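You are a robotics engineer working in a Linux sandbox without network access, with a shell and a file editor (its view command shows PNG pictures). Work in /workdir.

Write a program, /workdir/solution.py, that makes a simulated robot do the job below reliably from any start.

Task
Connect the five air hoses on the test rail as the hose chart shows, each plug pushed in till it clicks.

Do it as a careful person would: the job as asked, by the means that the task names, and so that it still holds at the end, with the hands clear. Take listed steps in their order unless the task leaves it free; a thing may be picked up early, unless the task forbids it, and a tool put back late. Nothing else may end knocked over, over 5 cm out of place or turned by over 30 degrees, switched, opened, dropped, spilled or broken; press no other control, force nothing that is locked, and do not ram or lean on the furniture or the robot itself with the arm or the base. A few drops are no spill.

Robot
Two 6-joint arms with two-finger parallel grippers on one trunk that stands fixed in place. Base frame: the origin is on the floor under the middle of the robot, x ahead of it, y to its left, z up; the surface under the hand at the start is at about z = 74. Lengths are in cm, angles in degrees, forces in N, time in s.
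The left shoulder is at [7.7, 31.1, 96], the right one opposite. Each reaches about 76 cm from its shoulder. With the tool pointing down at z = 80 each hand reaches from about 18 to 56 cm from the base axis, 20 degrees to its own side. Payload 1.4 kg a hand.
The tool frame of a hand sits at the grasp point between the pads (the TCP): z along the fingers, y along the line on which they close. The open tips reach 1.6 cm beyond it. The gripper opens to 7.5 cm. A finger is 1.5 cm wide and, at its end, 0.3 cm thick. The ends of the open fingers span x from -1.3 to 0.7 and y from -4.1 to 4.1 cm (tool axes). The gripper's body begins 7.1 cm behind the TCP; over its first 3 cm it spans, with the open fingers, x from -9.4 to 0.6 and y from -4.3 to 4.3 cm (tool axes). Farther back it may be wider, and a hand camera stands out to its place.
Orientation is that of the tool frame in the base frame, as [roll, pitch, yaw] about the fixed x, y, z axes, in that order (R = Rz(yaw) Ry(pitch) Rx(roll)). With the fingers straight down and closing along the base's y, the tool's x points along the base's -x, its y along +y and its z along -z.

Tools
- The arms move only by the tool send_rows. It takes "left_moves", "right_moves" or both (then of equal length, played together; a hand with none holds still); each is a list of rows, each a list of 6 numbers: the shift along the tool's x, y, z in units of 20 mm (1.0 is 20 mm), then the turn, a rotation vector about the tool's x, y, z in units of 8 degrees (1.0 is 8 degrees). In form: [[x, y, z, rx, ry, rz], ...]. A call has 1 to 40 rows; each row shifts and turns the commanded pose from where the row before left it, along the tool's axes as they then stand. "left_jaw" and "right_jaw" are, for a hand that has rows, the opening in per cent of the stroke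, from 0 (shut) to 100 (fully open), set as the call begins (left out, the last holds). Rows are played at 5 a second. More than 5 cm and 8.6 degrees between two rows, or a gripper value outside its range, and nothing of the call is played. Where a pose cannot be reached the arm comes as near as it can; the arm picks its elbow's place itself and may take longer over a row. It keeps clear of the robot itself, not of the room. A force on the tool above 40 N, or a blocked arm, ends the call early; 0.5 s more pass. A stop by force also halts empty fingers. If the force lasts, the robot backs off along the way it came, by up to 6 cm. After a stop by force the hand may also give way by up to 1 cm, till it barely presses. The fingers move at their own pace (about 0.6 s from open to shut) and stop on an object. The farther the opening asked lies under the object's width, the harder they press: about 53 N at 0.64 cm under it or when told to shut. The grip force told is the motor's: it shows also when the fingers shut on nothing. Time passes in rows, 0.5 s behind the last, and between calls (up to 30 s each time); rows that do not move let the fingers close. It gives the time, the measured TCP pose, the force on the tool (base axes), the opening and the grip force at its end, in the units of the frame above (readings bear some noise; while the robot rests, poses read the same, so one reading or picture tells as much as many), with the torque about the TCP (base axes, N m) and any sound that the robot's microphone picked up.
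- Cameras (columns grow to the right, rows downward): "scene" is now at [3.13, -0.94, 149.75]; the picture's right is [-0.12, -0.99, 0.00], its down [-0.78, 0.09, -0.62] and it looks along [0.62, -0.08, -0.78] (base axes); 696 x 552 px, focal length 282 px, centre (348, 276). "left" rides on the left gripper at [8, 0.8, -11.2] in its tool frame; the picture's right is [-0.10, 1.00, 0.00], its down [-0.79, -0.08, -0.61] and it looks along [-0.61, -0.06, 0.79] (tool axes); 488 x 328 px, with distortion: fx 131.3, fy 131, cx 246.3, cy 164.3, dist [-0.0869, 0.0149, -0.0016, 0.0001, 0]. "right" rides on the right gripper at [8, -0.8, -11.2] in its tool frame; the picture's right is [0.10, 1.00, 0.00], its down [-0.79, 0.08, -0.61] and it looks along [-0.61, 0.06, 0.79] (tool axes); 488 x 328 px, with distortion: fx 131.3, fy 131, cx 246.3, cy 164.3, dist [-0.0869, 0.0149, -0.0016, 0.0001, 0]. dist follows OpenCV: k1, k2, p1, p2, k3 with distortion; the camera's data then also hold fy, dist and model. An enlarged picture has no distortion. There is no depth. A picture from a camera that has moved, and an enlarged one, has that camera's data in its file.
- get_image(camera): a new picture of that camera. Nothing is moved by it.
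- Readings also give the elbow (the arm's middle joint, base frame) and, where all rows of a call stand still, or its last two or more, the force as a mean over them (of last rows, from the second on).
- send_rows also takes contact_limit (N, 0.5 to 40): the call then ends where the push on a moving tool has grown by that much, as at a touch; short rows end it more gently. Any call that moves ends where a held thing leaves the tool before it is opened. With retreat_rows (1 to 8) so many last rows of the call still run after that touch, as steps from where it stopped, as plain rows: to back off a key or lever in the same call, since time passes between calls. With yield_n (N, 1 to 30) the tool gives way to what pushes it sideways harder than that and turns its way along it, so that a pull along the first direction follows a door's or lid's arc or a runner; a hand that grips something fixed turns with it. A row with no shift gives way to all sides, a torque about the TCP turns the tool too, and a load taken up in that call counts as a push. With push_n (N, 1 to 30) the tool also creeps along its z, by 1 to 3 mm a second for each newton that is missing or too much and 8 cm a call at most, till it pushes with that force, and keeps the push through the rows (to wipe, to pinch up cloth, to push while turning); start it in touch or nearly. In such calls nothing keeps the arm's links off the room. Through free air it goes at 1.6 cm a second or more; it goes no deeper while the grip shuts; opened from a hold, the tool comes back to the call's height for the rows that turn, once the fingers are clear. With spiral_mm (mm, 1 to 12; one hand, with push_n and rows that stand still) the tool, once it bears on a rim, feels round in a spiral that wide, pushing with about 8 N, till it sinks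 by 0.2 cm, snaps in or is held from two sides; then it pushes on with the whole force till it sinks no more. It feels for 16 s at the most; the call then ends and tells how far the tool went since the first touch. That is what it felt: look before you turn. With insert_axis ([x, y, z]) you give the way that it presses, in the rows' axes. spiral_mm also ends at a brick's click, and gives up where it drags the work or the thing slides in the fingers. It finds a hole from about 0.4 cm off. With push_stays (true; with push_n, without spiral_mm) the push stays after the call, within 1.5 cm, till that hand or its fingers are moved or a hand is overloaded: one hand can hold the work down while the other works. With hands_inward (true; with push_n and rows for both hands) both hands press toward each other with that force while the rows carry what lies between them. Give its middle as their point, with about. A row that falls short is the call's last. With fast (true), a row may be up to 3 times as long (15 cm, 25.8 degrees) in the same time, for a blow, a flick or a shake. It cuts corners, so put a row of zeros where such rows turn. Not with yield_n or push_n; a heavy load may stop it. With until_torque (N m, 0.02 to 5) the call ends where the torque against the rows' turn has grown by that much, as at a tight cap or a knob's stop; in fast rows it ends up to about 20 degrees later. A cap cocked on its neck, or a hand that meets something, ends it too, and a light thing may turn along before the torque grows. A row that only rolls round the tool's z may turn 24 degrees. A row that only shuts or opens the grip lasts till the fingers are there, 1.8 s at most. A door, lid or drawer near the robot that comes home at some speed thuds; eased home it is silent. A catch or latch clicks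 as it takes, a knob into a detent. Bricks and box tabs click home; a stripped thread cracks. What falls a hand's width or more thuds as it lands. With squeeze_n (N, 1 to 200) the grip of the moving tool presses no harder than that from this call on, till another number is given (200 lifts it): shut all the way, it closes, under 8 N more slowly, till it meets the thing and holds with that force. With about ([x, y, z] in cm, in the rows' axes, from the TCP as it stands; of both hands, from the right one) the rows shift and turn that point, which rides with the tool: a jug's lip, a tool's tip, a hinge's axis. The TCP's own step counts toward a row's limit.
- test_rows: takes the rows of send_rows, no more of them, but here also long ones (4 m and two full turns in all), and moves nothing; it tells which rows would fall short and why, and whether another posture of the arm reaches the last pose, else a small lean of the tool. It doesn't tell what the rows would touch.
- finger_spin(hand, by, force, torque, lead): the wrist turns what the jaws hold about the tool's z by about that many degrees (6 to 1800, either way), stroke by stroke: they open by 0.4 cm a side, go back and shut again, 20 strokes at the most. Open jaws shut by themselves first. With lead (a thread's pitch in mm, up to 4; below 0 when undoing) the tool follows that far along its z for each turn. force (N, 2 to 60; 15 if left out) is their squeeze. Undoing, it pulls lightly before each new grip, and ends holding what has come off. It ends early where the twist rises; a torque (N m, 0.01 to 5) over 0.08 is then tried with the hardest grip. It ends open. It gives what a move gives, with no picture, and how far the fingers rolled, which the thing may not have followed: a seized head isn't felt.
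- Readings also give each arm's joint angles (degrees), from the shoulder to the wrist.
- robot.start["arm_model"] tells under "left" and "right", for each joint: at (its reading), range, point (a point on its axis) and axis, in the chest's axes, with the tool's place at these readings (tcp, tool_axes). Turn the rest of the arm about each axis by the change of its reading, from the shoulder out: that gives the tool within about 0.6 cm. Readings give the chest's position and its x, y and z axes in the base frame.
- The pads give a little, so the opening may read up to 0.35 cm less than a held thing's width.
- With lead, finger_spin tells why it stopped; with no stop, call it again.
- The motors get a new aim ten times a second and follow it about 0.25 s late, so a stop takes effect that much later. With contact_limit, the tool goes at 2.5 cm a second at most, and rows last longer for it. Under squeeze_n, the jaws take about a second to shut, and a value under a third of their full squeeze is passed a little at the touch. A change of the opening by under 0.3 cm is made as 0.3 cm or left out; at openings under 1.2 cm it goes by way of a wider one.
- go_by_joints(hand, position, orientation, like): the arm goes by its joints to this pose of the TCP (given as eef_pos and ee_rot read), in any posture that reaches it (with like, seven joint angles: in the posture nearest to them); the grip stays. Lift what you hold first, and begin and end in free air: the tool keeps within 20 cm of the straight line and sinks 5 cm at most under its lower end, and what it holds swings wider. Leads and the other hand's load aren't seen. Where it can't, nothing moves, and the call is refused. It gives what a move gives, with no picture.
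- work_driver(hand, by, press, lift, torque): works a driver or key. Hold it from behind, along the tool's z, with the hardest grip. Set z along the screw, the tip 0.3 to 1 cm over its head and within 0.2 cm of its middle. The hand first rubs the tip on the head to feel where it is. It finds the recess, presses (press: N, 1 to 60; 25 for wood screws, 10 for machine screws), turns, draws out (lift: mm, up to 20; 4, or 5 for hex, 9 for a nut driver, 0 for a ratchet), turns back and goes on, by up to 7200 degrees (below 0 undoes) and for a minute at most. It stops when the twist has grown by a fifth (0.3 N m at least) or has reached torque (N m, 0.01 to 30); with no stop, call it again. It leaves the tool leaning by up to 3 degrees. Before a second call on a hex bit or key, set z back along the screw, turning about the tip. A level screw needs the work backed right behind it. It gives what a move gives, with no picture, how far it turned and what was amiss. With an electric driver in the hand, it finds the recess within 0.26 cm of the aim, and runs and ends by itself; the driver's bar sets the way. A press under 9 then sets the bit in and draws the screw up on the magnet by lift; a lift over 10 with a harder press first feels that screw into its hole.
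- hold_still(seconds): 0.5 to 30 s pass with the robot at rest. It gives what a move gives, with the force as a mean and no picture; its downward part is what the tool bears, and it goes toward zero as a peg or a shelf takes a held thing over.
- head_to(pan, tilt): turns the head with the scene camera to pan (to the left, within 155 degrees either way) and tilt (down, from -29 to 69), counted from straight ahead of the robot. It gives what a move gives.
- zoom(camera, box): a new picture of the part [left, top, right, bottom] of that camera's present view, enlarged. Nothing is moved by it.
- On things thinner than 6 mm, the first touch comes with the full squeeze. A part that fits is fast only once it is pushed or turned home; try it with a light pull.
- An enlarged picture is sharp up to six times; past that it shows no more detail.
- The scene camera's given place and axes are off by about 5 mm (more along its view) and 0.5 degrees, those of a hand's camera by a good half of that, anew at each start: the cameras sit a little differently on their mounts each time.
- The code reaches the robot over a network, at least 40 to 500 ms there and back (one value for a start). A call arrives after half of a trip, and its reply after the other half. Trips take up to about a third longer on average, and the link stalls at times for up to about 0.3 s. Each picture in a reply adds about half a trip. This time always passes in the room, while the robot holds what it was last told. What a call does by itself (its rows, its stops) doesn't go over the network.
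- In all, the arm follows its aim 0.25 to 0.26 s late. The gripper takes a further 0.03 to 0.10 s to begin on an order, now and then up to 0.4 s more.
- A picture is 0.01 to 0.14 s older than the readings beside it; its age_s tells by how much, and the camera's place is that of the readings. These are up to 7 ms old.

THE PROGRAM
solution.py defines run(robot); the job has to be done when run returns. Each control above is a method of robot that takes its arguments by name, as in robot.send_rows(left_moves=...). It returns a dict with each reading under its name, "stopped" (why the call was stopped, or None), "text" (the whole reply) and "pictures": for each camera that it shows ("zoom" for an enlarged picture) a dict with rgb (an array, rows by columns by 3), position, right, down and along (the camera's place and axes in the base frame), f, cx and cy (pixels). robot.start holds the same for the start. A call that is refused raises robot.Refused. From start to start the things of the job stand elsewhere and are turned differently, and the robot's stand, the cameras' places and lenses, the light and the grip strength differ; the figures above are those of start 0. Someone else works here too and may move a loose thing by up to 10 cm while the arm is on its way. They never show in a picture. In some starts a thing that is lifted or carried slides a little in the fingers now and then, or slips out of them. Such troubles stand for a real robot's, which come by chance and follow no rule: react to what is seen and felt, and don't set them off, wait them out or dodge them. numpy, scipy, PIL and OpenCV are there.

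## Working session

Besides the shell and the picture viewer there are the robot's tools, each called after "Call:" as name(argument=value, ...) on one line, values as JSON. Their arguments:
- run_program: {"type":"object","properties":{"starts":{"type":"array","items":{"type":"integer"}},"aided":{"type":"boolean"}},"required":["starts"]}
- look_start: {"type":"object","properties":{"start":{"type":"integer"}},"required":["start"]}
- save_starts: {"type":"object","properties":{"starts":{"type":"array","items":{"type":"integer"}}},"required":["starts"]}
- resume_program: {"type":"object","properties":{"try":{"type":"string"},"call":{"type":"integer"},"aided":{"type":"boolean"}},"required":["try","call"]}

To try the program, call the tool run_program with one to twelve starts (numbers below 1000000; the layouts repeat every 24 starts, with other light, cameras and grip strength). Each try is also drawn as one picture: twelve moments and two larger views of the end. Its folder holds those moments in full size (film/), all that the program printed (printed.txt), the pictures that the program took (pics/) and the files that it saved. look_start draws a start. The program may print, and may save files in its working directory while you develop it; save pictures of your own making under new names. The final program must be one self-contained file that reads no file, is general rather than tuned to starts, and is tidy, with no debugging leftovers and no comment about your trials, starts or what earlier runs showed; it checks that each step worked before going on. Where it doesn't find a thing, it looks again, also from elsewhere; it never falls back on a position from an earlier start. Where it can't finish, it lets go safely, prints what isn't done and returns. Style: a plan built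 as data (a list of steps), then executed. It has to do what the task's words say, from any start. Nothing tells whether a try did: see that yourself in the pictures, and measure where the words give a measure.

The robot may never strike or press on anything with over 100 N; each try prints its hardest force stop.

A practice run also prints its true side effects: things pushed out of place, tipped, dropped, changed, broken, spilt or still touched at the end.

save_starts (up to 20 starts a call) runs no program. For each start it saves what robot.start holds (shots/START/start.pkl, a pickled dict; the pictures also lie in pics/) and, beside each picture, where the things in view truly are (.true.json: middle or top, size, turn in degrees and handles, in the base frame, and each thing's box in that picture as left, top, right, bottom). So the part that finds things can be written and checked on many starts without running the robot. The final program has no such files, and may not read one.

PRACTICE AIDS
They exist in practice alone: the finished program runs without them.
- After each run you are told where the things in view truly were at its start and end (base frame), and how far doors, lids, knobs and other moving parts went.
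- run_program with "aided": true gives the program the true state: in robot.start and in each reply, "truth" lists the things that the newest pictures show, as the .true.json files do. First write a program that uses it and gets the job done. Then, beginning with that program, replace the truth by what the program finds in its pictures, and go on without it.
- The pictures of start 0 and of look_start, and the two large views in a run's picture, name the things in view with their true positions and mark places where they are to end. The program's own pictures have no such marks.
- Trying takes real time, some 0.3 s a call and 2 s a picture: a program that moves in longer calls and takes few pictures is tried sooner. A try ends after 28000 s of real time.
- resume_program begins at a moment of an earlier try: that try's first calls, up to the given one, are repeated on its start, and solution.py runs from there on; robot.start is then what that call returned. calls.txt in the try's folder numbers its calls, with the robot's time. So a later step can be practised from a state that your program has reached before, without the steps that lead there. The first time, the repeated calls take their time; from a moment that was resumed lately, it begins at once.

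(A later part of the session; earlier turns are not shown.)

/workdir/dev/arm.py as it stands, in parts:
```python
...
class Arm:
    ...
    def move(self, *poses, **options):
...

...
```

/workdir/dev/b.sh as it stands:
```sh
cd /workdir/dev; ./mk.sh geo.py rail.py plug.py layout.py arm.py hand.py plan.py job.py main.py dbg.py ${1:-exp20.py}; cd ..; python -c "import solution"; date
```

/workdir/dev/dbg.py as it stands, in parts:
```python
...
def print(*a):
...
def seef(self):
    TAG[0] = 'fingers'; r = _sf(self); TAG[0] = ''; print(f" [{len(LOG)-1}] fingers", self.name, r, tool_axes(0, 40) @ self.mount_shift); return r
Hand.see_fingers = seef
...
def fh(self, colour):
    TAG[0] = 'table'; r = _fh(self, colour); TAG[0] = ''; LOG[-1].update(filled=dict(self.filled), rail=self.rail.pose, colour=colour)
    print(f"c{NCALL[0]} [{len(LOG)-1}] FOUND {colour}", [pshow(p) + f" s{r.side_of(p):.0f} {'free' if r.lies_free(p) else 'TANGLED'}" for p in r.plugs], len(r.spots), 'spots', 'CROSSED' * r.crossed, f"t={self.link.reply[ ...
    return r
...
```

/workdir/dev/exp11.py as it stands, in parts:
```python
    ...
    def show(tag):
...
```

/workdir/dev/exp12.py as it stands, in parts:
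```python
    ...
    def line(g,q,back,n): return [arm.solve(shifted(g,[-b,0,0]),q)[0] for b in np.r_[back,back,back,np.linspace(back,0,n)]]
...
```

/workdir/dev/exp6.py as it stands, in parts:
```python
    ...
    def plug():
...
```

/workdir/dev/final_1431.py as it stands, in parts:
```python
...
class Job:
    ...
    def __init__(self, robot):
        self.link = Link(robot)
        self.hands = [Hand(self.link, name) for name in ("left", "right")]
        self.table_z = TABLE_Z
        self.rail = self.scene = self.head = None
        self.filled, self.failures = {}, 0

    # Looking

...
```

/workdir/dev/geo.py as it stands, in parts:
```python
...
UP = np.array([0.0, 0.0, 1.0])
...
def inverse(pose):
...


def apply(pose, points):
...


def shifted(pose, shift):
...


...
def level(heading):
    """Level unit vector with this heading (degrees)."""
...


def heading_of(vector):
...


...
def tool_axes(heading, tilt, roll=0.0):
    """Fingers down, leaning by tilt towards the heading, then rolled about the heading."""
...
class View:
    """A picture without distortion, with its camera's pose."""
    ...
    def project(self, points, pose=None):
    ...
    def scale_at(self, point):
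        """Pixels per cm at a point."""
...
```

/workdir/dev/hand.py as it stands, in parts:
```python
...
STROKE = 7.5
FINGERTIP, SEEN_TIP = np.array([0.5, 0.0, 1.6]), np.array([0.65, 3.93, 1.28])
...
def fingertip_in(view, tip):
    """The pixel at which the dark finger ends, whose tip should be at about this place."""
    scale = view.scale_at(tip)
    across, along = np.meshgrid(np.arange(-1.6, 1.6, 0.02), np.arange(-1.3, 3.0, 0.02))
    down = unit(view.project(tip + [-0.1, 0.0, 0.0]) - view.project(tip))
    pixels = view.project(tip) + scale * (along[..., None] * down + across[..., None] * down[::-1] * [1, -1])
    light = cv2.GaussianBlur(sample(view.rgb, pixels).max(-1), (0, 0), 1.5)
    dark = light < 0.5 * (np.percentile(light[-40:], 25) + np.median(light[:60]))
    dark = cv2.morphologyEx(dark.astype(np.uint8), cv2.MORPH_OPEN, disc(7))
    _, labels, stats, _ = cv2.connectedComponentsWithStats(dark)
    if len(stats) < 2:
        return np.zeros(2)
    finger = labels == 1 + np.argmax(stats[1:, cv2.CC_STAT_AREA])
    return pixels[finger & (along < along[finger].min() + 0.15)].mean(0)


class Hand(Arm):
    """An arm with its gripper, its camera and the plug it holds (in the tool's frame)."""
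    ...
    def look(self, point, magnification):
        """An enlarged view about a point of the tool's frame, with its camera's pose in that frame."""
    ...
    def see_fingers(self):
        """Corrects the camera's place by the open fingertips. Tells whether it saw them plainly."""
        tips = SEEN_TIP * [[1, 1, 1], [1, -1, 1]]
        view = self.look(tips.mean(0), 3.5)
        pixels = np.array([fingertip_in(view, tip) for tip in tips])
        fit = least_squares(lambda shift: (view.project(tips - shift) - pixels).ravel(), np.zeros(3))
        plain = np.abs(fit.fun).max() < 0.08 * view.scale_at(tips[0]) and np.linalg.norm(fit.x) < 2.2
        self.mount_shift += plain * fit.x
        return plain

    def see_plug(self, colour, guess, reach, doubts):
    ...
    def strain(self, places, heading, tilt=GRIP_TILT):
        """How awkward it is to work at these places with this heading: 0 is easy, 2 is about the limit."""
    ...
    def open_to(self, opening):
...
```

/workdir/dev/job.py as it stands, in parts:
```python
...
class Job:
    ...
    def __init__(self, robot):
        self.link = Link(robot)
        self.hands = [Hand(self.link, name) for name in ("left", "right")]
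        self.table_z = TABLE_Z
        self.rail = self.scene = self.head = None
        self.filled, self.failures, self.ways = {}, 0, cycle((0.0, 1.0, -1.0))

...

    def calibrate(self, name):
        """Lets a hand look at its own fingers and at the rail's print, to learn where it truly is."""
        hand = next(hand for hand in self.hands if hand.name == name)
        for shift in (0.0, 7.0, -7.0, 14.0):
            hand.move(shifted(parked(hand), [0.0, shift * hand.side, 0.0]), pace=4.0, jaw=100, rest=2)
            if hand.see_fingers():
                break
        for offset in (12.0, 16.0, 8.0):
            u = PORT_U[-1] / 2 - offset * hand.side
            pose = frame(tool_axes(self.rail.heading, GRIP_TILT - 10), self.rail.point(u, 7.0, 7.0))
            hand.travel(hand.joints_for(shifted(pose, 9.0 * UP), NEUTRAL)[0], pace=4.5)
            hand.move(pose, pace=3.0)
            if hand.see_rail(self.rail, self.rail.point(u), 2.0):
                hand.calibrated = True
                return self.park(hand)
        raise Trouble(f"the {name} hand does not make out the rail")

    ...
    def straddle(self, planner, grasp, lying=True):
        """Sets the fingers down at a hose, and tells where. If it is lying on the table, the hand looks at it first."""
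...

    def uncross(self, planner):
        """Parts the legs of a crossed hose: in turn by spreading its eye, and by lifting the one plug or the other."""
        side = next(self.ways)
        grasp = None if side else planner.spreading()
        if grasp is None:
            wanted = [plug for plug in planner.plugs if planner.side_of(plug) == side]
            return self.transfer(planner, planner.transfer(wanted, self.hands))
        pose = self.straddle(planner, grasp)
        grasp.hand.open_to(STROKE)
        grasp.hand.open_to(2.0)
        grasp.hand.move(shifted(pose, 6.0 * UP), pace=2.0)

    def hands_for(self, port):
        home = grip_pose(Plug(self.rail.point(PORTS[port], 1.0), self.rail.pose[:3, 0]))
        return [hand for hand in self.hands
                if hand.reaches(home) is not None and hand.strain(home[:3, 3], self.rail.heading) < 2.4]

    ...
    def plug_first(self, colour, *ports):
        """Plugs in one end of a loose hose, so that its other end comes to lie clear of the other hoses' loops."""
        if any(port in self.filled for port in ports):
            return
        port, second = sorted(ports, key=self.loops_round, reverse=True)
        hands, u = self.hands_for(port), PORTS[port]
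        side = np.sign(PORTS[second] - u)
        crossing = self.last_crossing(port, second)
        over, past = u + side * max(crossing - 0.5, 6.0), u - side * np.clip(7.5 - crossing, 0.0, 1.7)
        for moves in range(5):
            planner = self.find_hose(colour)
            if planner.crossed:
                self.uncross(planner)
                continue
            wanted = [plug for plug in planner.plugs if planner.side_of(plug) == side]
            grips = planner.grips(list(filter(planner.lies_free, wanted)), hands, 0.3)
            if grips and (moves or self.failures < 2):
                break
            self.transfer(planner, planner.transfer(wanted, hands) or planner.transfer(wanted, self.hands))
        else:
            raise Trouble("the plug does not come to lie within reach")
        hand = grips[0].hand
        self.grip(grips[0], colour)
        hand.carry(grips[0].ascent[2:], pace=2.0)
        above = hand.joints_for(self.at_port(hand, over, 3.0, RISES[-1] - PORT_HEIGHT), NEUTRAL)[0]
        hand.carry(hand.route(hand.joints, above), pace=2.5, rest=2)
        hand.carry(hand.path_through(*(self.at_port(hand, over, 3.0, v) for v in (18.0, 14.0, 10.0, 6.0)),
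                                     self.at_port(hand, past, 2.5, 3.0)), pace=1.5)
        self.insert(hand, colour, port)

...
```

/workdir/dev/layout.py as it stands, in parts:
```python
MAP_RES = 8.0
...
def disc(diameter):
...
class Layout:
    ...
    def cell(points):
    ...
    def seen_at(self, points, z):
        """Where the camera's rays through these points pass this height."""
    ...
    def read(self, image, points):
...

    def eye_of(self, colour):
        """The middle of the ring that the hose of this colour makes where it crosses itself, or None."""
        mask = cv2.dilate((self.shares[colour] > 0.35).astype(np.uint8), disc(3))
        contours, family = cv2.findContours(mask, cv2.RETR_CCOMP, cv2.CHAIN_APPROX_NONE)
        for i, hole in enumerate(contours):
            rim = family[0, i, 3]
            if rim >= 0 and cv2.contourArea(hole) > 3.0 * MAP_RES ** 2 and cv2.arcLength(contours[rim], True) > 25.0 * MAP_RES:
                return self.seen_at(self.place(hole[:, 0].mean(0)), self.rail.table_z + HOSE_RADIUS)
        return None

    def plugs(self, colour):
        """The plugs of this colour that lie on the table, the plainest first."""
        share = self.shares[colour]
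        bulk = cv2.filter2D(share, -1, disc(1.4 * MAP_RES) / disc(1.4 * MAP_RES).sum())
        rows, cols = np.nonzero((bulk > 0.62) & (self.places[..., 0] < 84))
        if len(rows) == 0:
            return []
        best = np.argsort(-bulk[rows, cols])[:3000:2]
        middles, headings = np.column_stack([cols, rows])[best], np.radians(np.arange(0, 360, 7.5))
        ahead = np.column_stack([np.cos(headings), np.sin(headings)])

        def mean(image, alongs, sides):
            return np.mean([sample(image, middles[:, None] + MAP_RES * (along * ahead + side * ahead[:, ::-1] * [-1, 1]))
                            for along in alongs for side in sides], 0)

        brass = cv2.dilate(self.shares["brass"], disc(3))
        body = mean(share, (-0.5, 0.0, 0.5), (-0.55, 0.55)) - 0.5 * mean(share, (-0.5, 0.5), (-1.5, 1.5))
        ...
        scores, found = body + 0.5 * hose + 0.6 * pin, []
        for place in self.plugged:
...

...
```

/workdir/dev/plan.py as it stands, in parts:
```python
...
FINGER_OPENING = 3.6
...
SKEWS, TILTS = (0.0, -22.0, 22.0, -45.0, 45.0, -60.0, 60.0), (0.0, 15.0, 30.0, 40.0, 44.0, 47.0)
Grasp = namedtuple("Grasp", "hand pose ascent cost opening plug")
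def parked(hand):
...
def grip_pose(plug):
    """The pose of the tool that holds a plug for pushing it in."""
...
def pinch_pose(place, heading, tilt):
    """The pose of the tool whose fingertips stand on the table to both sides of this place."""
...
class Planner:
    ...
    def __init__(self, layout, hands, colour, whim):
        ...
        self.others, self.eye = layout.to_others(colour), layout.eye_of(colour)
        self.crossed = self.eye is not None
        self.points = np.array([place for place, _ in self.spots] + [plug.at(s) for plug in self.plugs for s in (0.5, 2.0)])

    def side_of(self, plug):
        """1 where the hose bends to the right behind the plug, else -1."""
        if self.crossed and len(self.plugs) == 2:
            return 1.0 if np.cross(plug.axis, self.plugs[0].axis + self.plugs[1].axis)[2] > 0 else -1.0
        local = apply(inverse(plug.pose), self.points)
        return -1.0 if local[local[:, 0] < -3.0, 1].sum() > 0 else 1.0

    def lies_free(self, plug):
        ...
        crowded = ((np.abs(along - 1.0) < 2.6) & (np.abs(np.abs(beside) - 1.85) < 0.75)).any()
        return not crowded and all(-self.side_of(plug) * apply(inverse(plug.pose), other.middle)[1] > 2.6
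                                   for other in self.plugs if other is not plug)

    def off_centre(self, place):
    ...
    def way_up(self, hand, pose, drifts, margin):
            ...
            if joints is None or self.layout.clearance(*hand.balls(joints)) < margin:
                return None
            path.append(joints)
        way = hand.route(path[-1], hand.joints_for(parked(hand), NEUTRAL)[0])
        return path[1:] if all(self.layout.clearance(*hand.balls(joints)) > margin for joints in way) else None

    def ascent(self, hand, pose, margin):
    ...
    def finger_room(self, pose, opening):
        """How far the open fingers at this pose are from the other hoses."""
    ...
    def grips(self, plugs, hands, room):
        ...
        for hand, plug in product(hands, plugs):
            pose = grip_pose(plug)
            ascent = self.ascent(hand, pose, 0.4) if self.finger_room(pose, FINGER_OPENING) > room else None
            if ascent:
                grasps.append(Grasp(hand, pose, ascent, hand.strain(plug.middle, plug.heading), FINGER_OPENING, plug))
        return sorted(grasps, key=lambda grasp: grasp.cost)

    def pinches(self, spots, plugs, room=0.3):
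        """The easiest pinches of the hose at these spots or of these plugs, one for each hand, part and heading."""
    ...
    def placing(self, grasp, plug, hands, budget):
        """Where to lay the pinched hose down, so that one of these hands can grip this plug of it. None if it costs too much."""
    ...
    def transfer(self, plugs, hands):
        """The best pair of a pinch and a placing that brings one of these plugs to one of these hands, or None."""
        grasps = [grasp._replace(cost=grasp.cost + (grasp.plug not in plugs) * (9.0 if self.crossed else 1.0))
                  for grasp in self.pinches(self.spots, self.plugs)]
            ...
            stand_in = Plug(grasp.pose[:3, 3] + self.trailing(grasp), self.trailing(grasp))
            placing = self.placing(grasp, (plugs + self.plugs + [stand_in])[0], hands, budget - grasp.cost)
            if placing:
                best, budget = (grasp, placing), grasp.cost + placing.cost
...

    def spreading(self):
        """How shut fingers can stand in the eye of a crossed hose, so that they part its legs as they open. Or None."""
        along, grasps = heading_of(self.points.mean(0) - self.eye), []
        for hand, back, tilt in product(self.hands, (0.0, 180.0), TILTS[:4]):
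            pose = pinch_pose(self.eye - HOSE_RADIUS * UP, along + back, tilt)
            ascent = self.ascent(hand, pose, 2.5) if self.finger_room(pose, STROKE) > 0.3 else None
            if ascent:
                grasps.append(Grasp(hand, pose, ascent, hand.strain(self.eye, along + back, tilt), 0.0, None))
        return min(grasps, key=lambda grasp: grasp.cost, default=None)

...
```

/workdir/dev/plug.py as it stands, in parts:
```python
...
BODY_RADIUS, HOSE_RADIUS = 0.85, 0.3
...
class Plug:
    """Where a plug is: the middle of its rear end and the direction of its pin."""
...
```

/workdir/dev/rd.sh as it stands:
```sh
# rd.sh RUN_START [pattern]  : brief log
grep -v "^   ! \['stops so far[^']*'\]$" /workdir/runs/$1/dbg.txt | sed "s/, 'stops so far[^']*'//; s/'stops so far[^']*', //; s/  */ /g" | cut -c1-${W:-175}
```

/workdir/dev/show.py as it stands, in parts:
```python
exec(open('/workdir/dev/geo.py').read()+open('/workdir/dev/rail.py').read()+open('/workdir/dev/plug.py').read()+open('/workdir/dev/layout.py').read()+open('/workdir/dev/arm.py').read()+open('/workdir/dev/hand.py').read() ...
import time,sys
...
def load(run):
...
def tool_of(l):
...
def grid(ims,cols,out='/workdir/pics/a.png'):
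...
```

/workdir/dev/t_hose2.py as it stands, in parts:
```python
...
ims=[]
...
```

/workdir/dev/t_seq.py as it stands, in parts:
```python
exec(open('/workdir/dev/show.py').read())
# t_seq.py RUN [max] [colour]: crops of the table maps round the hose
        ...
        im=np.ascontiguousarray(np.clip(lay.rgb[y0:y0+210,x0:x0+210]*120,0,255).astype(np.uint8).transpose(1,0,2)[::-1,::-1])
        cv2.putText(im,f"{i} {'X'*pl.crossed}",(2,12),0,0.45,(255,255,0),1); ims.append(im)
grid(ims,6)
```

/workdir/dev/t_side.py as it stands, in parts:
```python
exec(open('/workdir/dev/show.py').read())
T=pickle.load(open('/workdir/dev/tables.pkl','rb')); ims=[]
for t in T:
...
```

```bash
cd /workdir; python3 - <<'E'
def sub(f,a,b):
    s=open(f).read(); assert s.count(a)==1,(f,a); open(f,'w').write(s.replace(a,b))
# fingers
sub('dev/hand.py','''    """The pixel at which the dark finger ends, whose tip should be at about this place."""''',
 '''    """The pixel at which the dark finger ends, whose tip should be at about this place. None where it is not plain."""''')
sub('dev/hand.py','''        return np.zeros(2)
    finger = labels == 1 + np.argmax(stats[1:, cv2.CC_STAT_AREA])
    return pixels[finger & (along < along[finger].min() + 0.15)].mean(0)
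''','''        return None
    finger = labels == 1 + np.argmax(stats[1:, cv2.CC_STAT_AREA])
    end = finger & (along < along[finger].min() + 0.15)
    return pixels[end].mean(0) if np.ptp(across[end]) < 0.6 and along[end].min() > along.min() else None
''')
sub('dev/hand.py','''        """Corrects the camera's place by the open fingertips. Tells whether it saw them plainly."""
        tips = SEEN_TIP * [[1, 1, 1], [1, -1, 1]]
        view = self.look(tips.mean(0), 3.5)
        pixels = np.array([fingertip_in(view, tip) for tip in tips])
        fit = least_squares(lambda shift: (view.project(tips - shift) - pixels).ravel(), np.zeros(3))
        plain = np.abs(fit.fun).max() < 0.08 * view.scale_at(tips[0]) and np.linalg.norm(fit.x) < 2.2
        self.mount_shift += plain * fit.x
        return plain
''','''        """How far the camera is from its given place, by the open fingertips. None where they are not plain."""
        tips = SEEN_TIP * [[1, 1, 1], [1, -1, 1]]
        view = self.look(tips.mean(0), 3.5)
        pixels = [fingertip_in(view, tip) for tip in tips]
        if any(pixel is None for pixel in pixels):
            return None
        fit = least_squares(lambda shift: (view.project(tips - shift) - pixels).ravel(), np.zeros(3))
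        plain = np.abs(fit.fun).max() < 0.08 * view.scale_at(tips[0]) and np.linalg.norm(fit.x) < 2.2
        return self.mount_shift + fit.x if plain else None
''')
sub('dev/job.py','''    def calibrate(self, name):
        """Lets a hand look at its own fingers and at the rail's print, to learn where it truly is."""
        hand = next(hand for hand in self.hands if hand.name == name)
        for shift in (0.0, 7.0, -7.0, 14.0):
            hand.move(shifted(parked(hand), [0.0, shift * hand.side, 0.0]), pace=4.0, jaw=100, rest=2)
            if hand.see_fingers():
                break
''','''    def find_mount(self, hand):
        """Lets a hand look at its own fingers against different grounds, until the looks agree on its camera's place."""
        shifts = []
        for inward in (0.0, 7.0, 12.0, 17.0, 22.0, -6.0):
            hand.move(shifted(parked(hand), [0.0, -inward * hand.side, 0.0]), pace=4.0, jaw=100, rest=2)
            shift = hand.see_fingers()
            if shift is not None:
                shifts.append(shift)
                hand.mount_shift = np.median(shifts, 0)
                if len(shifts) > 1 and np.linalg.norm(shift - hand.mount_shift) < 0.15:
                    return

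    def calibrate(self, name):
        """Lets a hand look at its own fingers and at the rail's print, to learn where it truly is."""
        hand = next(hand for hand in self.hands if hand.name == name)
        self.find_mount(hand)
''')
sub('dev/dbg.py','''self.name, r, tool_axes(0, 40) @ self.mount_shift); return r''','''self.name, r is not None, r if r is None else tool_axes(0, 40) @ r); return r''')
# strain limit
sub('dev/plan.py','''            pose = grip_pose(plug)
            ascent = self.ascent(hand, pose, 0.4) if self.finger_room(pose, FINGER_OPENING) > room else None
            if ascent:
                grasps.append(Grasp(hand, pose, ascent, hand.strain(plug.middle, plug.heading), FINGER_OPENING, plug))
''','''            pose, strain = grip_pose(plug), hand.strain(plug.middle, plug.heading)
            ascent = self.ascent(hand, pose, 0.4) if strain < 3.2 and self.finger_room(pose, FINGER_OPENING) > room else None
            if ascent:
                grasps.append(Grasp(hand, pose, ascent, strain, FINGER_OPENING, plug))
''')
# eye
s=open('dev/layout.py').read()
a=s.index('    def eye_of'); b=s.index('    def plugs(self')
open('dev/layout.py','w').write(s[:a]+'''    def eye_of(self, colour):
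        """Where the hose of this colour crosses or nearly touches itself, the outline of the room inside it. Else None."""
        mask = cv2.morphologyEx((self.shares[colour] > 0.35).astype(np.uint8), cv2.MORPH_OPEN, disc(3))
        contours, family = cv2.findContours(cv2.dilate(mask, disc(1.8 * MAP_RES)), cv2.RETR_CCOMP, cv2.CHAIN_APPROX_NONE)
        for i, hole in enumerate(contours):
            rim = family[0, i, 3]
            if rim >= 0 and cv2.contourArea(hole) > 0.5 * MAP_RES ** 2 and cv2.arcLength(contours[rim], True) > 30.0 * MAP_RES:
                return self.seen_at(self.place(hole[:, 0]), self.rail.table_z)
        return None

'''+s[b:])
sub('dev/plan.py','''        self.crossed = self.eye is not None
''','')
sub('dev/plan.py','''        if self.crossed and len(self.plugs) == 2:
            return 1.0 if np.cross(plug.axis, self.plugs[0].axis + self.plugs[1].axis)[2] > 0 else -1.0
        local = apply(inverse(plug.pose), self.points)
''','''        local = apply(inverse(plug.pose), self.points if self.eye is None else self.eye)
''')
sub('dev/plan.py','(9.0 if self.crossed else 1.0)','(1.0 if self.eye is None else 9.0)')
sub('dev/plan.py','''        """How shut fingers can stand in the eye of a crossed hose, so that they part its legs as they open. Or None."""
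        along, grasps = heading_of(self.points.mean(0) - self.eye), []
        for hand, back, tilt in product(self.hands, (0.0, 180.0), TILTS[:4]):
            pose = pinch_pose(self.eye - HOSE_RADIUS * UP, along + back, tilt)
            ascent = self.ascent(hand, pose, 2.5) if self.finger_room(pose, STROKE) > 0.3 else None
            if ascent:
                grasps.append(Grasp(hand, pose, ascent, hand.strain(self.eye, along + back, tilt), 0.0, None))
''','''        """How shut fingers can stand in the hose's eye, near the plugs, so that they part its legs as they open. Or None."""
        middle, grasps = self.eye.mean(0), []
        onward = np.mean([plug.middle for plug in self.plugs] or self.points, 0) - middle
        place = 0.25 * middle + 0.75 * self.eye[np.argmax(self.eye @ onward)]
        for hand, back, tilt in product(self.hands, (0.0, 180.0), TILTS[:4]):
            heading = heading_of(place - middle) + back
            pose = pinch_pose(place, heading, tilt)
            ascent = self.ascent(hand, pose, 2.5) if self.finger_room(pose, STROKE) > 0.3 else None
            if ascent:
                grasps.append(Grasp(hand, pose, ascent, hand.strain(place, heading, tilt), 0.0, None))
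''')
sub('dev/job.py','cycle((0.0, 1.0, -1.0))','cycle((0.0, 0.0, 1.0, 0.0, -1.0))')
sub('dev/job.py','if planner.crossed:','if planner.eye is not None:')
sub('dev/dbg.py',"'CROSSED' * r.crossed","'CROSSED' * (r.eye is not None)")
E
sed -i "s/'X'\*pl.crossed/'X'*(pl.eye is not None)/" dev/t_seq.py
cat > dev/t_cross3.py <<'E'
exec(open('/workdir/dev/show.py').read())
T=pickle.load(open('/workdir/dev/tables.pkl','rb')); ims=[]
class Fake(Layout):
    def __init__(s,t):
        s.shares={t['colour']:np.zeros((1024,576),np.float32)}; x0,y0=t['origin']; s.shares[t['colour']][y0:y0+260,x0:x0+260]=t['share']
        s.z=74.85; s.eye=np.array([3,0,149.5]); s.rail=type('R',(),dict(table_z=74.85))
for t in T:
    lay=Fake(t); eye=lay.eye_of(t['colour']); loose=t['colour'] not in t['filled'].values()
    if eye is not None and loose:
        plugs=[Plug(*p) for p in t['plugs']]; pts=np.array([place for place,_ in t['spots']]); middle=eye.mean(0)
        onward=np.mean([p.middle for p in plugs] or pts,0)-middle; place=0.25*middle+0.75*eye[np.argmax(eye@onward)]
        im=t['rgb'].copy(); c=lambda q:tuple(np.round(lay.cell(q)-t['origin']).astype(int)); d=level(heading_of(place-middle)+90)
        cv2.line(im,c(place-4*d),c(place+4*d),(255,0,255),1); cv2.circle(im,c(place),3,(255,0,255),-1)
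        sides=[-1 if (l:=apply(inverse(p.pose),eye))[l[:,0]<-3,1].sum()>0 else 1 for p in plugs]
        im=np.ascontiguousarray(im.transpose(1,0,2)[::-1,::-1][40:220,40:220])
        cv2.putText(im,f"{t['run'][1:3]}_{t['run'][9:]}:{t['i']} {[int(s) for s in t['sides']]}{sides}",(2,12),0,0.36,(255,255,0),1); ims.append(im)
print(len(ims)); grid(ims[:35],7)
E
python3 dev/t_cross3.py
cat > dev/t_fing3.py <<'E'
exec(open('/workdir/dev/show.py').read())
for f in sorted(glob.glob('/workdir/runs/0[345]*/log.pkl')):
    L=[l for l in pickle.load(open(f,'rb')) if l['tag']=='fingers']
    for l in L:
        p=dict(l['pic']); p['rgb']=cv2.imdecode(p['rgb'],1); v=View(p); v.pose=inverse(tool_of(l))@v.pose
        h=Hand.__new__(Hand); h.mount_shift=np.zeros(3); h.look=lambda *a:v; r=h.see_fingers()
        if r is None or np.linalg.norm(r)>0.75: print(f.split('/')[-2],l['cam'][0],r if r is None else tool_axes(0,40)@r,end='; ')
E
python3 dev/t_fing3.py
```

```text
18
034_start26 r None; 034_start26 r None; 036_start64 l [ 0.72  0.11 -0.41]; 036_start64 r None; 036_start64 r None; 036_start67 r None; 042_start74 r None; 042_start74 r None; 042_start88 l None; 042_start88 r None; 042_start88 r None; 042_start91 r None; 051_start38 l None; 
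```

View /workdir/pics/a.png

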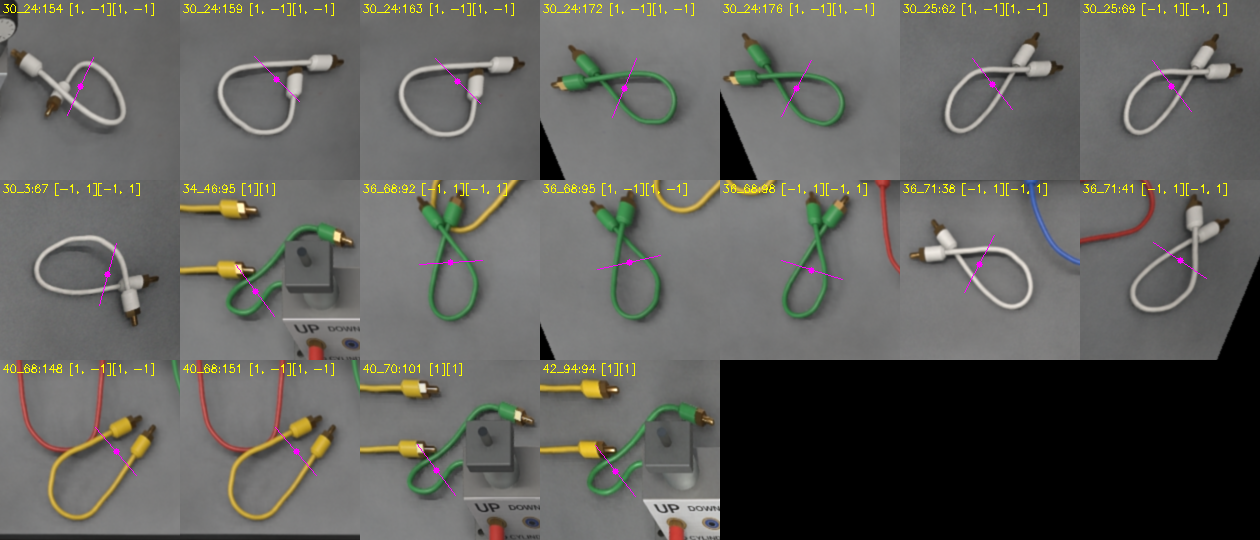

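```bash
cd /workdir; python3 - <<'E'
def sub(f,a,b):
    s=open(f).read(); assert s.count(a)==1,(f,a); open(f,'w').write(s.replace(a,b))
s=open('dev/job.py').read()
a=s.index('    def uncross'); b=s.index('    def hands_for')
open('dev/job.py','w').write(s[:a]+'''    def spread(self, planner, grasp):
        """Parts the legs of a hose by opening the fingers between them."""
        pose = self.straddle(planner, grasp)
        grasp.hand.open_to(STROKE)
        grasp.hand.open_to(2.0)
        grasp.hand.move(shifted(pose, 6.0 * UP), pace=2.0)

'''+s[b:])
sub('dev/job.py','''            if planner.eye is not None:
                self.uncross(planner)
                continue
            wanted = [plug for plug in planner.plugs if planner.side_of(plug) == side]
''','''            remedy = None if planner.eye is None else next(self.remedies)
            spreading = remedy == "spread" and planner.spreading()
            if spreading:
                self.spread(planner, spreading)
                continue
            wanted = [plug for plug in planner.plugs if planner.side_of(plug) == (-side if remedy == "lift other" else side)]
''')
sub('dev/job.py','''        self.filled, self.failures, self.ways = {}, 0, cycle((0.0, 0.0, 1.0, 0.0, -1.0))
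''','''        self.filled, self.failures = {}, 0
        self.remedies = cycle(("spread", "spread", "lift", "spread", "lift other"))
''')
sub('dev/job.py','''        """Plugs in one end of a loose hose, so that its other end comes to lie clear of the other hoses' loops."""
''','''        """Plugs in one end of a loose hose, so that its other end comes to lie clear of the other hoses' loops.

        A hose whose legs cross or touch is opened first: by spreading it, or by lifting the plug that lies on top.
        """
''')
sub('dev/plan.py','''        return not crowded and all(-self.side_of(plug) * apply(inverse(plug.pose), other.middle)[1] > 2.6
                                   for other in self.plugs if other is not plug)
''','''        apart = all(-self.side_of(plug) * apply(inverse(plug.pose), other.middle)[1] > 2.6
                    for other in self.plugs if other is not plug)
        return apart and not crowded and self.eye is None
''')
sub('dev/plan.py','''        grasps = [grasp._replace(cost=grasp.cost + (grasp.plug not in plugs) * (1.0 if self.eye is None else 9.0))
                  for grasp in self.pinches(self.spots, self.plugs)]
        best, budget = None, 25.0
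''','''        favour = 1.0 if self.eye is None else 9.0
        grasps = [grasp._replace(cost=grasp.cost - favour * (grasp.plug in plugs))
                  for grasp in self.pinches(self.spots, self.plugs)]
        best, budget = None, 24.0
''')
sub('dev/plan.py','''            placing = self.placing(grasp, (plugs + self.plugs + [stand_in])[0], hands, budget - grasp.cost)
''','''            placing = self.placing(grasp, (plugs + self.plugs + [stand_in])[0], hands, budget - grasp.cost)
''')
E
bash dev/b.sh
```

```text
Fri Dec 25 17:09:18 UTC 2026
```

Call:
run_program(starts=[38,110,68,70,88,64], aided=true)

```text
start 38: the program ran to its end; ended at 932 s after 450 calls; force stops 0; side effects: none; picture: runs/052_start38/film.png
truly, at the start (base frame, cm): red air hose middle [48.1, -41.7, 74.5]; red plug middle [40.3, -36.5, 74.8], turned 32.0 degrees; red plug middle [46.7, -32.4, 74.8], turned 33.0 degrees; yellow plug middle [61.5, 30.8, 74.8], turned 168.0 degrees; green air hose middle [44.8, 33.2, 74.5]; green plug middle [45.8, 23.9, 74.8], turned 163.0 degrees; green plug middle [38.6, 26.1, 74.8], turned 163.0 degrees; white air hose middle [64.6, -38.0, 74.5]; white plug middle [65.6, -28.6, 74.8], turned 18.0 degrees; blue air hose middle [33.9, -10.8, 74.5]; blue plug middle [43.0, -8.3, 74.8], turned -99.0 degrees; blue plug middle [41.8, -15.8, 74.8], turned -99.0 degrees
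truly, at the end (base frame, cm): red air hose middle [39.8, 11.4, 77.2]; red plug middle [48.2, 16.3, 78.5], turned -90.0 degrees; red plug middle [48.2, 6.3, 78.5], turned -90.0 degrees; yellow air hose middle [39.7, 7.2, 78.1]; yellow plug middle [48.1, 12.1, 78.5], turned -90.0 degrees; yellow plug middle [48.1, 2.1, 78.5], turned -90.0 degrees; green air hose middle [40.0, -9.2, 77.6]; green plug middle [48.1, -2.1, 78.5], turned -90.0 degrees; green plug middle [48.1, -16.3, 78.5], turned -92.0 degrees; white air hose middle [40.3, -13.5, 77.0]; white plug middle [48.1, -6.3, 78.5], turned -90.0 degrees; white plug middle [48.1, -20.5, 78.5], turned -91.0 degrees; blue air hose middle [40.4, -18.8, 76.9]; blue plug middle [48.0, -10.6, 78.5], turned -89.0 degrees; blue plug middle [48.1, -26.3, 78.5], turned -91.0 degrees
All five hoses are connected.

start 110: the program ran to its end; ended at 930 s after 467 calls; force stops 0; side effects: none; picture: runs/052_start110/film.png
truly, at the start (base frame, cm): red air hose middle [48.1, -41.7, 74.5]; red plug middle [40.3, -36.5, 74.8], turned 32.0 degrees; red plug middle [46.7, -32.4, 74.8], turned 33.0 degrees; yellow air hose middle [67.0, 38.4, 74.5]; yellow plug middle [69.0, 29.2, 74.8], turned 168.0 degrees; yellow plug middle [61.5, 30.8, 74.8], turned 168.0 degrees; green air hose middle [44.8, 33.2, 74.5]; green plug middle [45.8, 23.9, 74.8], turned 163.0 degrees; green plug middle [38.6, 26.1, 74.8], turned 163.0 degrees; white air hose middle [64.6, -38.0, 74.5]; white plug middle [65.6, -28.6, 74.8], turned 18.0 degrees; blue air hose middle [33.9, -10.8, 74.5]; blue plug middle [43.0, -8.3, 74.8], turned -99.0 degrees; blue plug middle [41.8, -15.8, 74.8], turned -99.0 degrees
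truly, at the end (base frame, cm): red air hose middle [39.7, 11.4, 77.7]; red plug middle [48.2, 16.3, 78.5], turned -90.0 degrees; red plug middle [48.1, 6.3, 78.5], turned -90.0 degrees; yellow air hose middle [39.7, 7.2, 78.0]; yellow plug middle [48.2, 12.1, 78.5], turned -90.0 degrees; yellow plug middle [48.1, 2.1, 78.5], turned -90.0 degrees; green air hose middle [40.0, -9.3, 77.7]; green plug middle [48.1, -2.1, 78.5], turned -90.0 degrees; green plug middle [48.1, -16.3, 78.5], turned -91.0 degrees; white air hose middle [40.0, -13.6, 77.6]; white plug middle [48.1, -6.4, 78.5], turned -89.0 degrees; white plug middle [48.1, -20.5, 78.5], turned -91.0 degrees; blue air hose middle [40.3, -18.4, 77.5]; blue plug middle [48.1, -10.6, 78.5], turned -89.0 degrees; blue plug middle [48.1, -26.3, 78.5], turned -91.0 degrees
All five hoses are connected.

start 68: the program ran to its end; ended at 1020 s after 488 calls; force stops 2, the hardest at 40 N; side effects: none; picture: runs/052_start68/film.png
truly, at the start (base frame, cm): red air hose middle [39.9, -39.1, 74.5]; red plug middle [35.2, -30.9, 74.8], turned 6.0 degrees; red plug middle [42.8, -30.1, 74.8], turned 6.0 degrees; yellow air hose middle [65.9, 35.2, 74.5]; yellow plug middle [72.5, 28.6, 74.8], turned -159.0 degrees; yellow plug middle [66.2, 26.1, 74.9], turned -154.0 degrees; green air hose middle [62.8, 32.7, 74.7]; green plug middle [54.6, 28.5, 74.9], turned 141.0 degrees; white air hose middle [66.8, -40.1, 74.5]; white plug middle [62.0, -32.1, 74.8], turned 7.0 degrees; white plug middle [69.5, -31.1, 74.8], turned 7.0 degrees; blue air hose middle [35.3, -9.5, 74.5]; blue plug middle [42.5, -3.5, 74.8], turned -74.0 degrees; blue plug middle [44.6, -10.8, 74.8], turned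 -74.0 degrees
truly, at the end (base frame, cm): red air hose middle [39.7, 16.4, 77.5]; red plug middle [48.1, 21.3, 78.5], turned -90.0 degrees; red plug middle [48.2, 11.3, 78.5], turned -90.0 degrees; yellow air hose middle [39.7, 12.1, 77.8]; yellow plug middle [48.2, 17.1, 78.5], turned -90.0 degrees; yellow plug middle [48.2, 7.1, 78.5], turned -90.0 degrees; green air hose middle [39.9, -4.4, 78.5]; green plug middle [47.9, -11.3, 78.5], turned 89.0 degrees; green plug middle [48.1, 2.8, 78.5], turned 92.0 degrees; white air hose middle [39.9, -8.5, 77.7]; white plug middle [48.1, -1.4, 78.4], turned -89.0 degrees; white plug middle [48.1, -15.5, 78.5], turned -92.0 degrees; blue air hose middle [40.3, -13.4, 77.7]; blue plug middle [48.1, -5.5, 78.5], turned -89.0 degrees; blue plug middle [48.1, -21.3, 78.5], turned -91.0 degrees
All five hoses are connected.

start 70: the program ran to its end; ended at 1091 s after 538 calls; force stops 0; side effects: none; picture: runs/052_start70/film.png
truly, at the start (base frame, cm): red air hose middle [42.1, -24.5, 74.5]; red plug middle [39.7, -15.4, 74.8], turned -10.0 degrees; red plug middle [47.2, -16.7, 74.8], turned -9.0 degrees; yellow air hose middle [64.8, 45.9, 74.5]; yellow plug middle [68.2, 37.1, 74.8], turned 177.0 degrees; yellow plug middle [60.7, 37.4, 74.8], turned 178.0 degrees; green air hose middle [59.9, 33.7, 74.8]; green plug middle [64.8, 25.1, 74.8], turned 159.0 degrees; white air hose middle [63.6, -27.9, 74.5]; white plug middle [55.9, -22.6, 74.8], turned 32.0 degrees; blue air hose middle [31.1, 8.6, 74.5]; blue plug middle [40.4, 9.9, 74.8], turned -107.0 degrees; blue plug middle [38.3, 2.6, 74.8], turned -106.0 degrees
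truly, at the end (base frame, cm): red air hose middle [39.7, 21.3, 77.5]; red plug middle [48.2, 26.3, 78.5], turned -90.0 degrees; red plug middle [48.2, 16.3, 78.5], turned -90.0 degrees; yellow air hose middle [39.8, 17.2, 77.6]; yellow plug middle [48.2, 22.1, 78.5], turned -90.0 degrees; yellow plug middle [48.2, 12.1, 78.5], turned -90.0 degrees; green air hose middle [41.0, -1.5, 78.1]; green plug middle [48.1, 7.9, 78.5], turned -89.0 degrees; green plug middle [48.1, -6.3, 78.5], turned -92.0 degrees; white air hose middle [40.0, -3.0, 78.5]; white plug middle [48.1, 3.6, 78.5], turned -88.0 degrees; white plug middle [48.1, -10.5, 78.5], turned -91.0 degrees; blue air hose middle [40.3, -8.5, 77.7]; blue plug middle [48.1, -0.6, 78.5], turned -89.0 degrees; blue plug middle [48.1, -16.3, 78.5], turned -91.0 degrees
plug_first green IN C: the plug does not come to lie within reach
All five hoses are connected.

start 88: the program ran to its end; ended at 932 s after 440 calls; force stops 0; side effects: none; picture: runs/052_start88/film.png
truly, at the start (base frame, cm): red air hose middle [48.1, -33.1, 74.5]; red plug middle [41.6, -26.3, 74.8], turned 19.0 degrees; red plug middle [48.8, -23.7, 74.8], turned 20.0 degrees; yellow air hose middle [69.7, 51.5, 74.5]; yellow plug middle [69.3, 42.1, 74.8], turned 153.0 degrees; yellow plug middle [62.4, 45.5, 74.8], turned 154.0 degrees; green air hose middle [43.2, 49.0, 74.5]; green plug middle [47.9, 40.8, 74.8], turned -174.0 degrees; green plug middle [40.3, 40.0, 74.8], turned -173.0 degrees; white air hose middle [63.9, -30.3, 74.5]; white plug middle [63.4, -20.9, 74.8], turned -21.0 degrees; white plug middle [70.5, -23.6, 74.8], turned -21.0 degrees; blue air hose middle [34.8, 11.5, 74.5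]; blue plug middle [44.1, 12.8, 74.8], turned -107.0 degrees; blue plug middle [41.9, 5.5, 74.8], turned -107.0 degrees
truly, at the end (base frame, cm): red air hose middle [39.7, 26.4, 77.7]; red plug middle [48.2, 31.3, 78.5], turned -90.0 degrees; red plug middle [48.2, 21.3, 78.5], turned -90.0 degrees; yellow air hose middle [39.7, 22.2, 77.8]; yellow plug middle [48.2, 27.1, 78.5], turned -90.0 degrees; yellow plug middle [48.2, 17.1, 78.5], turned -90.0 degrees; green air hose middle [40.0, 5.7, 77.9]; green plug middle [48.1, 12.9, 78.5], turned -90.0 degrees; green plug middle [48.1, -1.3, 78.5], turned -91.0 degrees; white air hose middle [40.0, 1.5, 77.7]; white plug middle [48.1, 8.7, 78.5], turned -89.0 degrees; white plug middle [48.1, -5.5, 78.5], turned -91.0 degrees; blue air hose middle [40.3, -3.4, 77.6]; blue plug middle [48.1, 4.4, 78.5], turned -89.0 degrees; blue plug middle [48.1, -11.3, 78.5], turned -91.0 degrees
All five hoses are connected.

start 64: the program ran to its end; ended at 944 s after 450 calls; force stops 0; side effects: none; picture: runs/052_start64/film.png
truly, at the start (base frame, cm): red air hose middle [48.1, -33.1, 74.5]; red plug middle [41.6, -26.3, 74.8], turned 19.0 degrees; red plug middle [48.8, -23.7, 74.8], turned 20.0 degrees; yellow air hose middle [69.7, 51.5, 74.5]; yellow plug middle [69.3, 42.1, 74.8], turned 153.0 degrees; yellow plug middle [62.4, 45.5, 74.8], turned 154.0 degrees; green air hose middle [43.2, 49.0, 74.5]; green plug middle [47.9, 40.8, 74.8], turned -174.0 degrees; green plug middle [40.3, 40.0, 74.8], turned -173.0 degrees; white air hose middle [63.9, -30.3, 74.5]; white plug middle [63.4, -20.9, 74.8], turned -21.0 degrees; white plug middle [70.5, -23.6, 74.8], turned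 -21.0 degrees; blue air hose middle [34.8, 11.5, 74.5]; blue plug middle [44.1, 12.8, 74.8], turned -107.0 degrees; blue plug middle [41.9, 5.5, 74.8], turned -107.0 degrees
truly, at the end (base frame, cm): red air hose middle [39.7, 26.4, 77.6]; red plug middle [48.1, 31.3, 78.5], turned -90.0 degrees; red plug middle [48.2, 21.3, 78.5], turned -90.0 degrees; yellow air hose middle [39.7, 22.2, 77.8]; yellow plug middle [48.2, 27.1, 78.5], turned -90.0 degrees; yellow plug middle [48.2, 17.1, 78.5], turned -90.0 degrees; green air hose middle [40.0, 5.6, 77.8]; green plug middle [48.1, 12.9, 78.5], turned -90.0 degrees; green plug middle [48.1, -1.3, 78.5], turned -90.0 degrees; white air hose middle [40.0, 1.5, 77.6]; white plug middle [48.1, 8.7, 78.5], turned -89.0 degrees; white plug middle [48.1, -5.5, 78.5], turned -91.0 degrees; blue air hose middle [40.4, -3.4, 77.4]; blue plug middle [48.1, 4.4, 78.5], turned -89.0 degrees; blue plug middle [48.1, -11.3, 78.5], turned -91.0 degrees
All five hoses are connected.
```

```bash
cd /workdir && ls && W=185 bash dev/rd.sh 052_start68 | grep -n -i -E "green|stop|click" | head -80
```

```text
dev
mont.py
pics
runs
shots
solution.py
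start0
85:c264 [89] FOUND green ['[55.48 29.08 74.03] -128 90 s-1 free'] 20 spots t=545
90:c281 [92] FOUND green ['[44.78 32.3 74.03] -105 90 s1 TANGLED', '[42.84 35.05 74.03] -75 90 s-1 TANGLED'] 22 spots CROSSED t=586
93:c294 [95] FOUND green ['[41.16 34.8 74.03] -105 90 s-1 free', '[50.89 31.66 74.03] -98 90 s1 free'] 22 spots t=611
97:c311 [98] FOUND green ['[46.24 48.68 74.03] 30 90 s1 free', '[49.05 42.89 74.03] 38 90 s-1 free'] 20 spots t=652
98:c311 TAKE green left plug at [47.7 41.9 74.8] hd 38 tilt 40 open 3.6 cost 0.1 | ['[45.6, 48.2, 74.9] -151 91']
99: [99] lying green q0.92 d[-0.11 0.44 0.12] [48.72 43.13 74.27] 34 97 | [48.2, 42.1, 75.0] -145 95
100: [100] lying green q0.87 d[-0.08 0.23 0.12] [48.51 43.28 74.37] 34 97 | [48.2, 42.1, 75.0] -145 95
109: ! ['stopped in row 6 (left hand): the force on the tool passed its limit at 40 N (the readings are from after the stop); the commanded pose is now the measured one']
112: ! ['heard: snap', 'stopped in row 8 (left hand): the force on the tool passed its limit at 40 N (the readings are from after the stop); the commanded pose is now the measured one']
113:c352 [115] FOUND green ['[46.16 -0.05 74.03] 23 90 s1 free'] 22 spots t=737
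116:c372 [117] FOUND green ['[43.67 2.52 74.03] 38 90 s1 free'] 21 spots t=777
117:c372 TAKE green right plug at [42.4 1.5 74.8] hd 38 tilt 40 open 3.6 cost 0.0 | ['[47.9, -11.3, 78.5] -179 91', '[43.4, 2.3, 74.8] -140 90'] [0.01 2.02 0. ]
118: [118] lying green q0.90 d[ 0.17 -0.02 -0.31] [43.8 2.63 73.75] 40 91 | [43.4, 2.3, 74.8] -140 90
119: [119] lying green q0.87 d[-0.19 -0.24 0.12] [43.81 2.32 73.86] 40 91 | [43.4, 2.3, 74.8] -140 90
```

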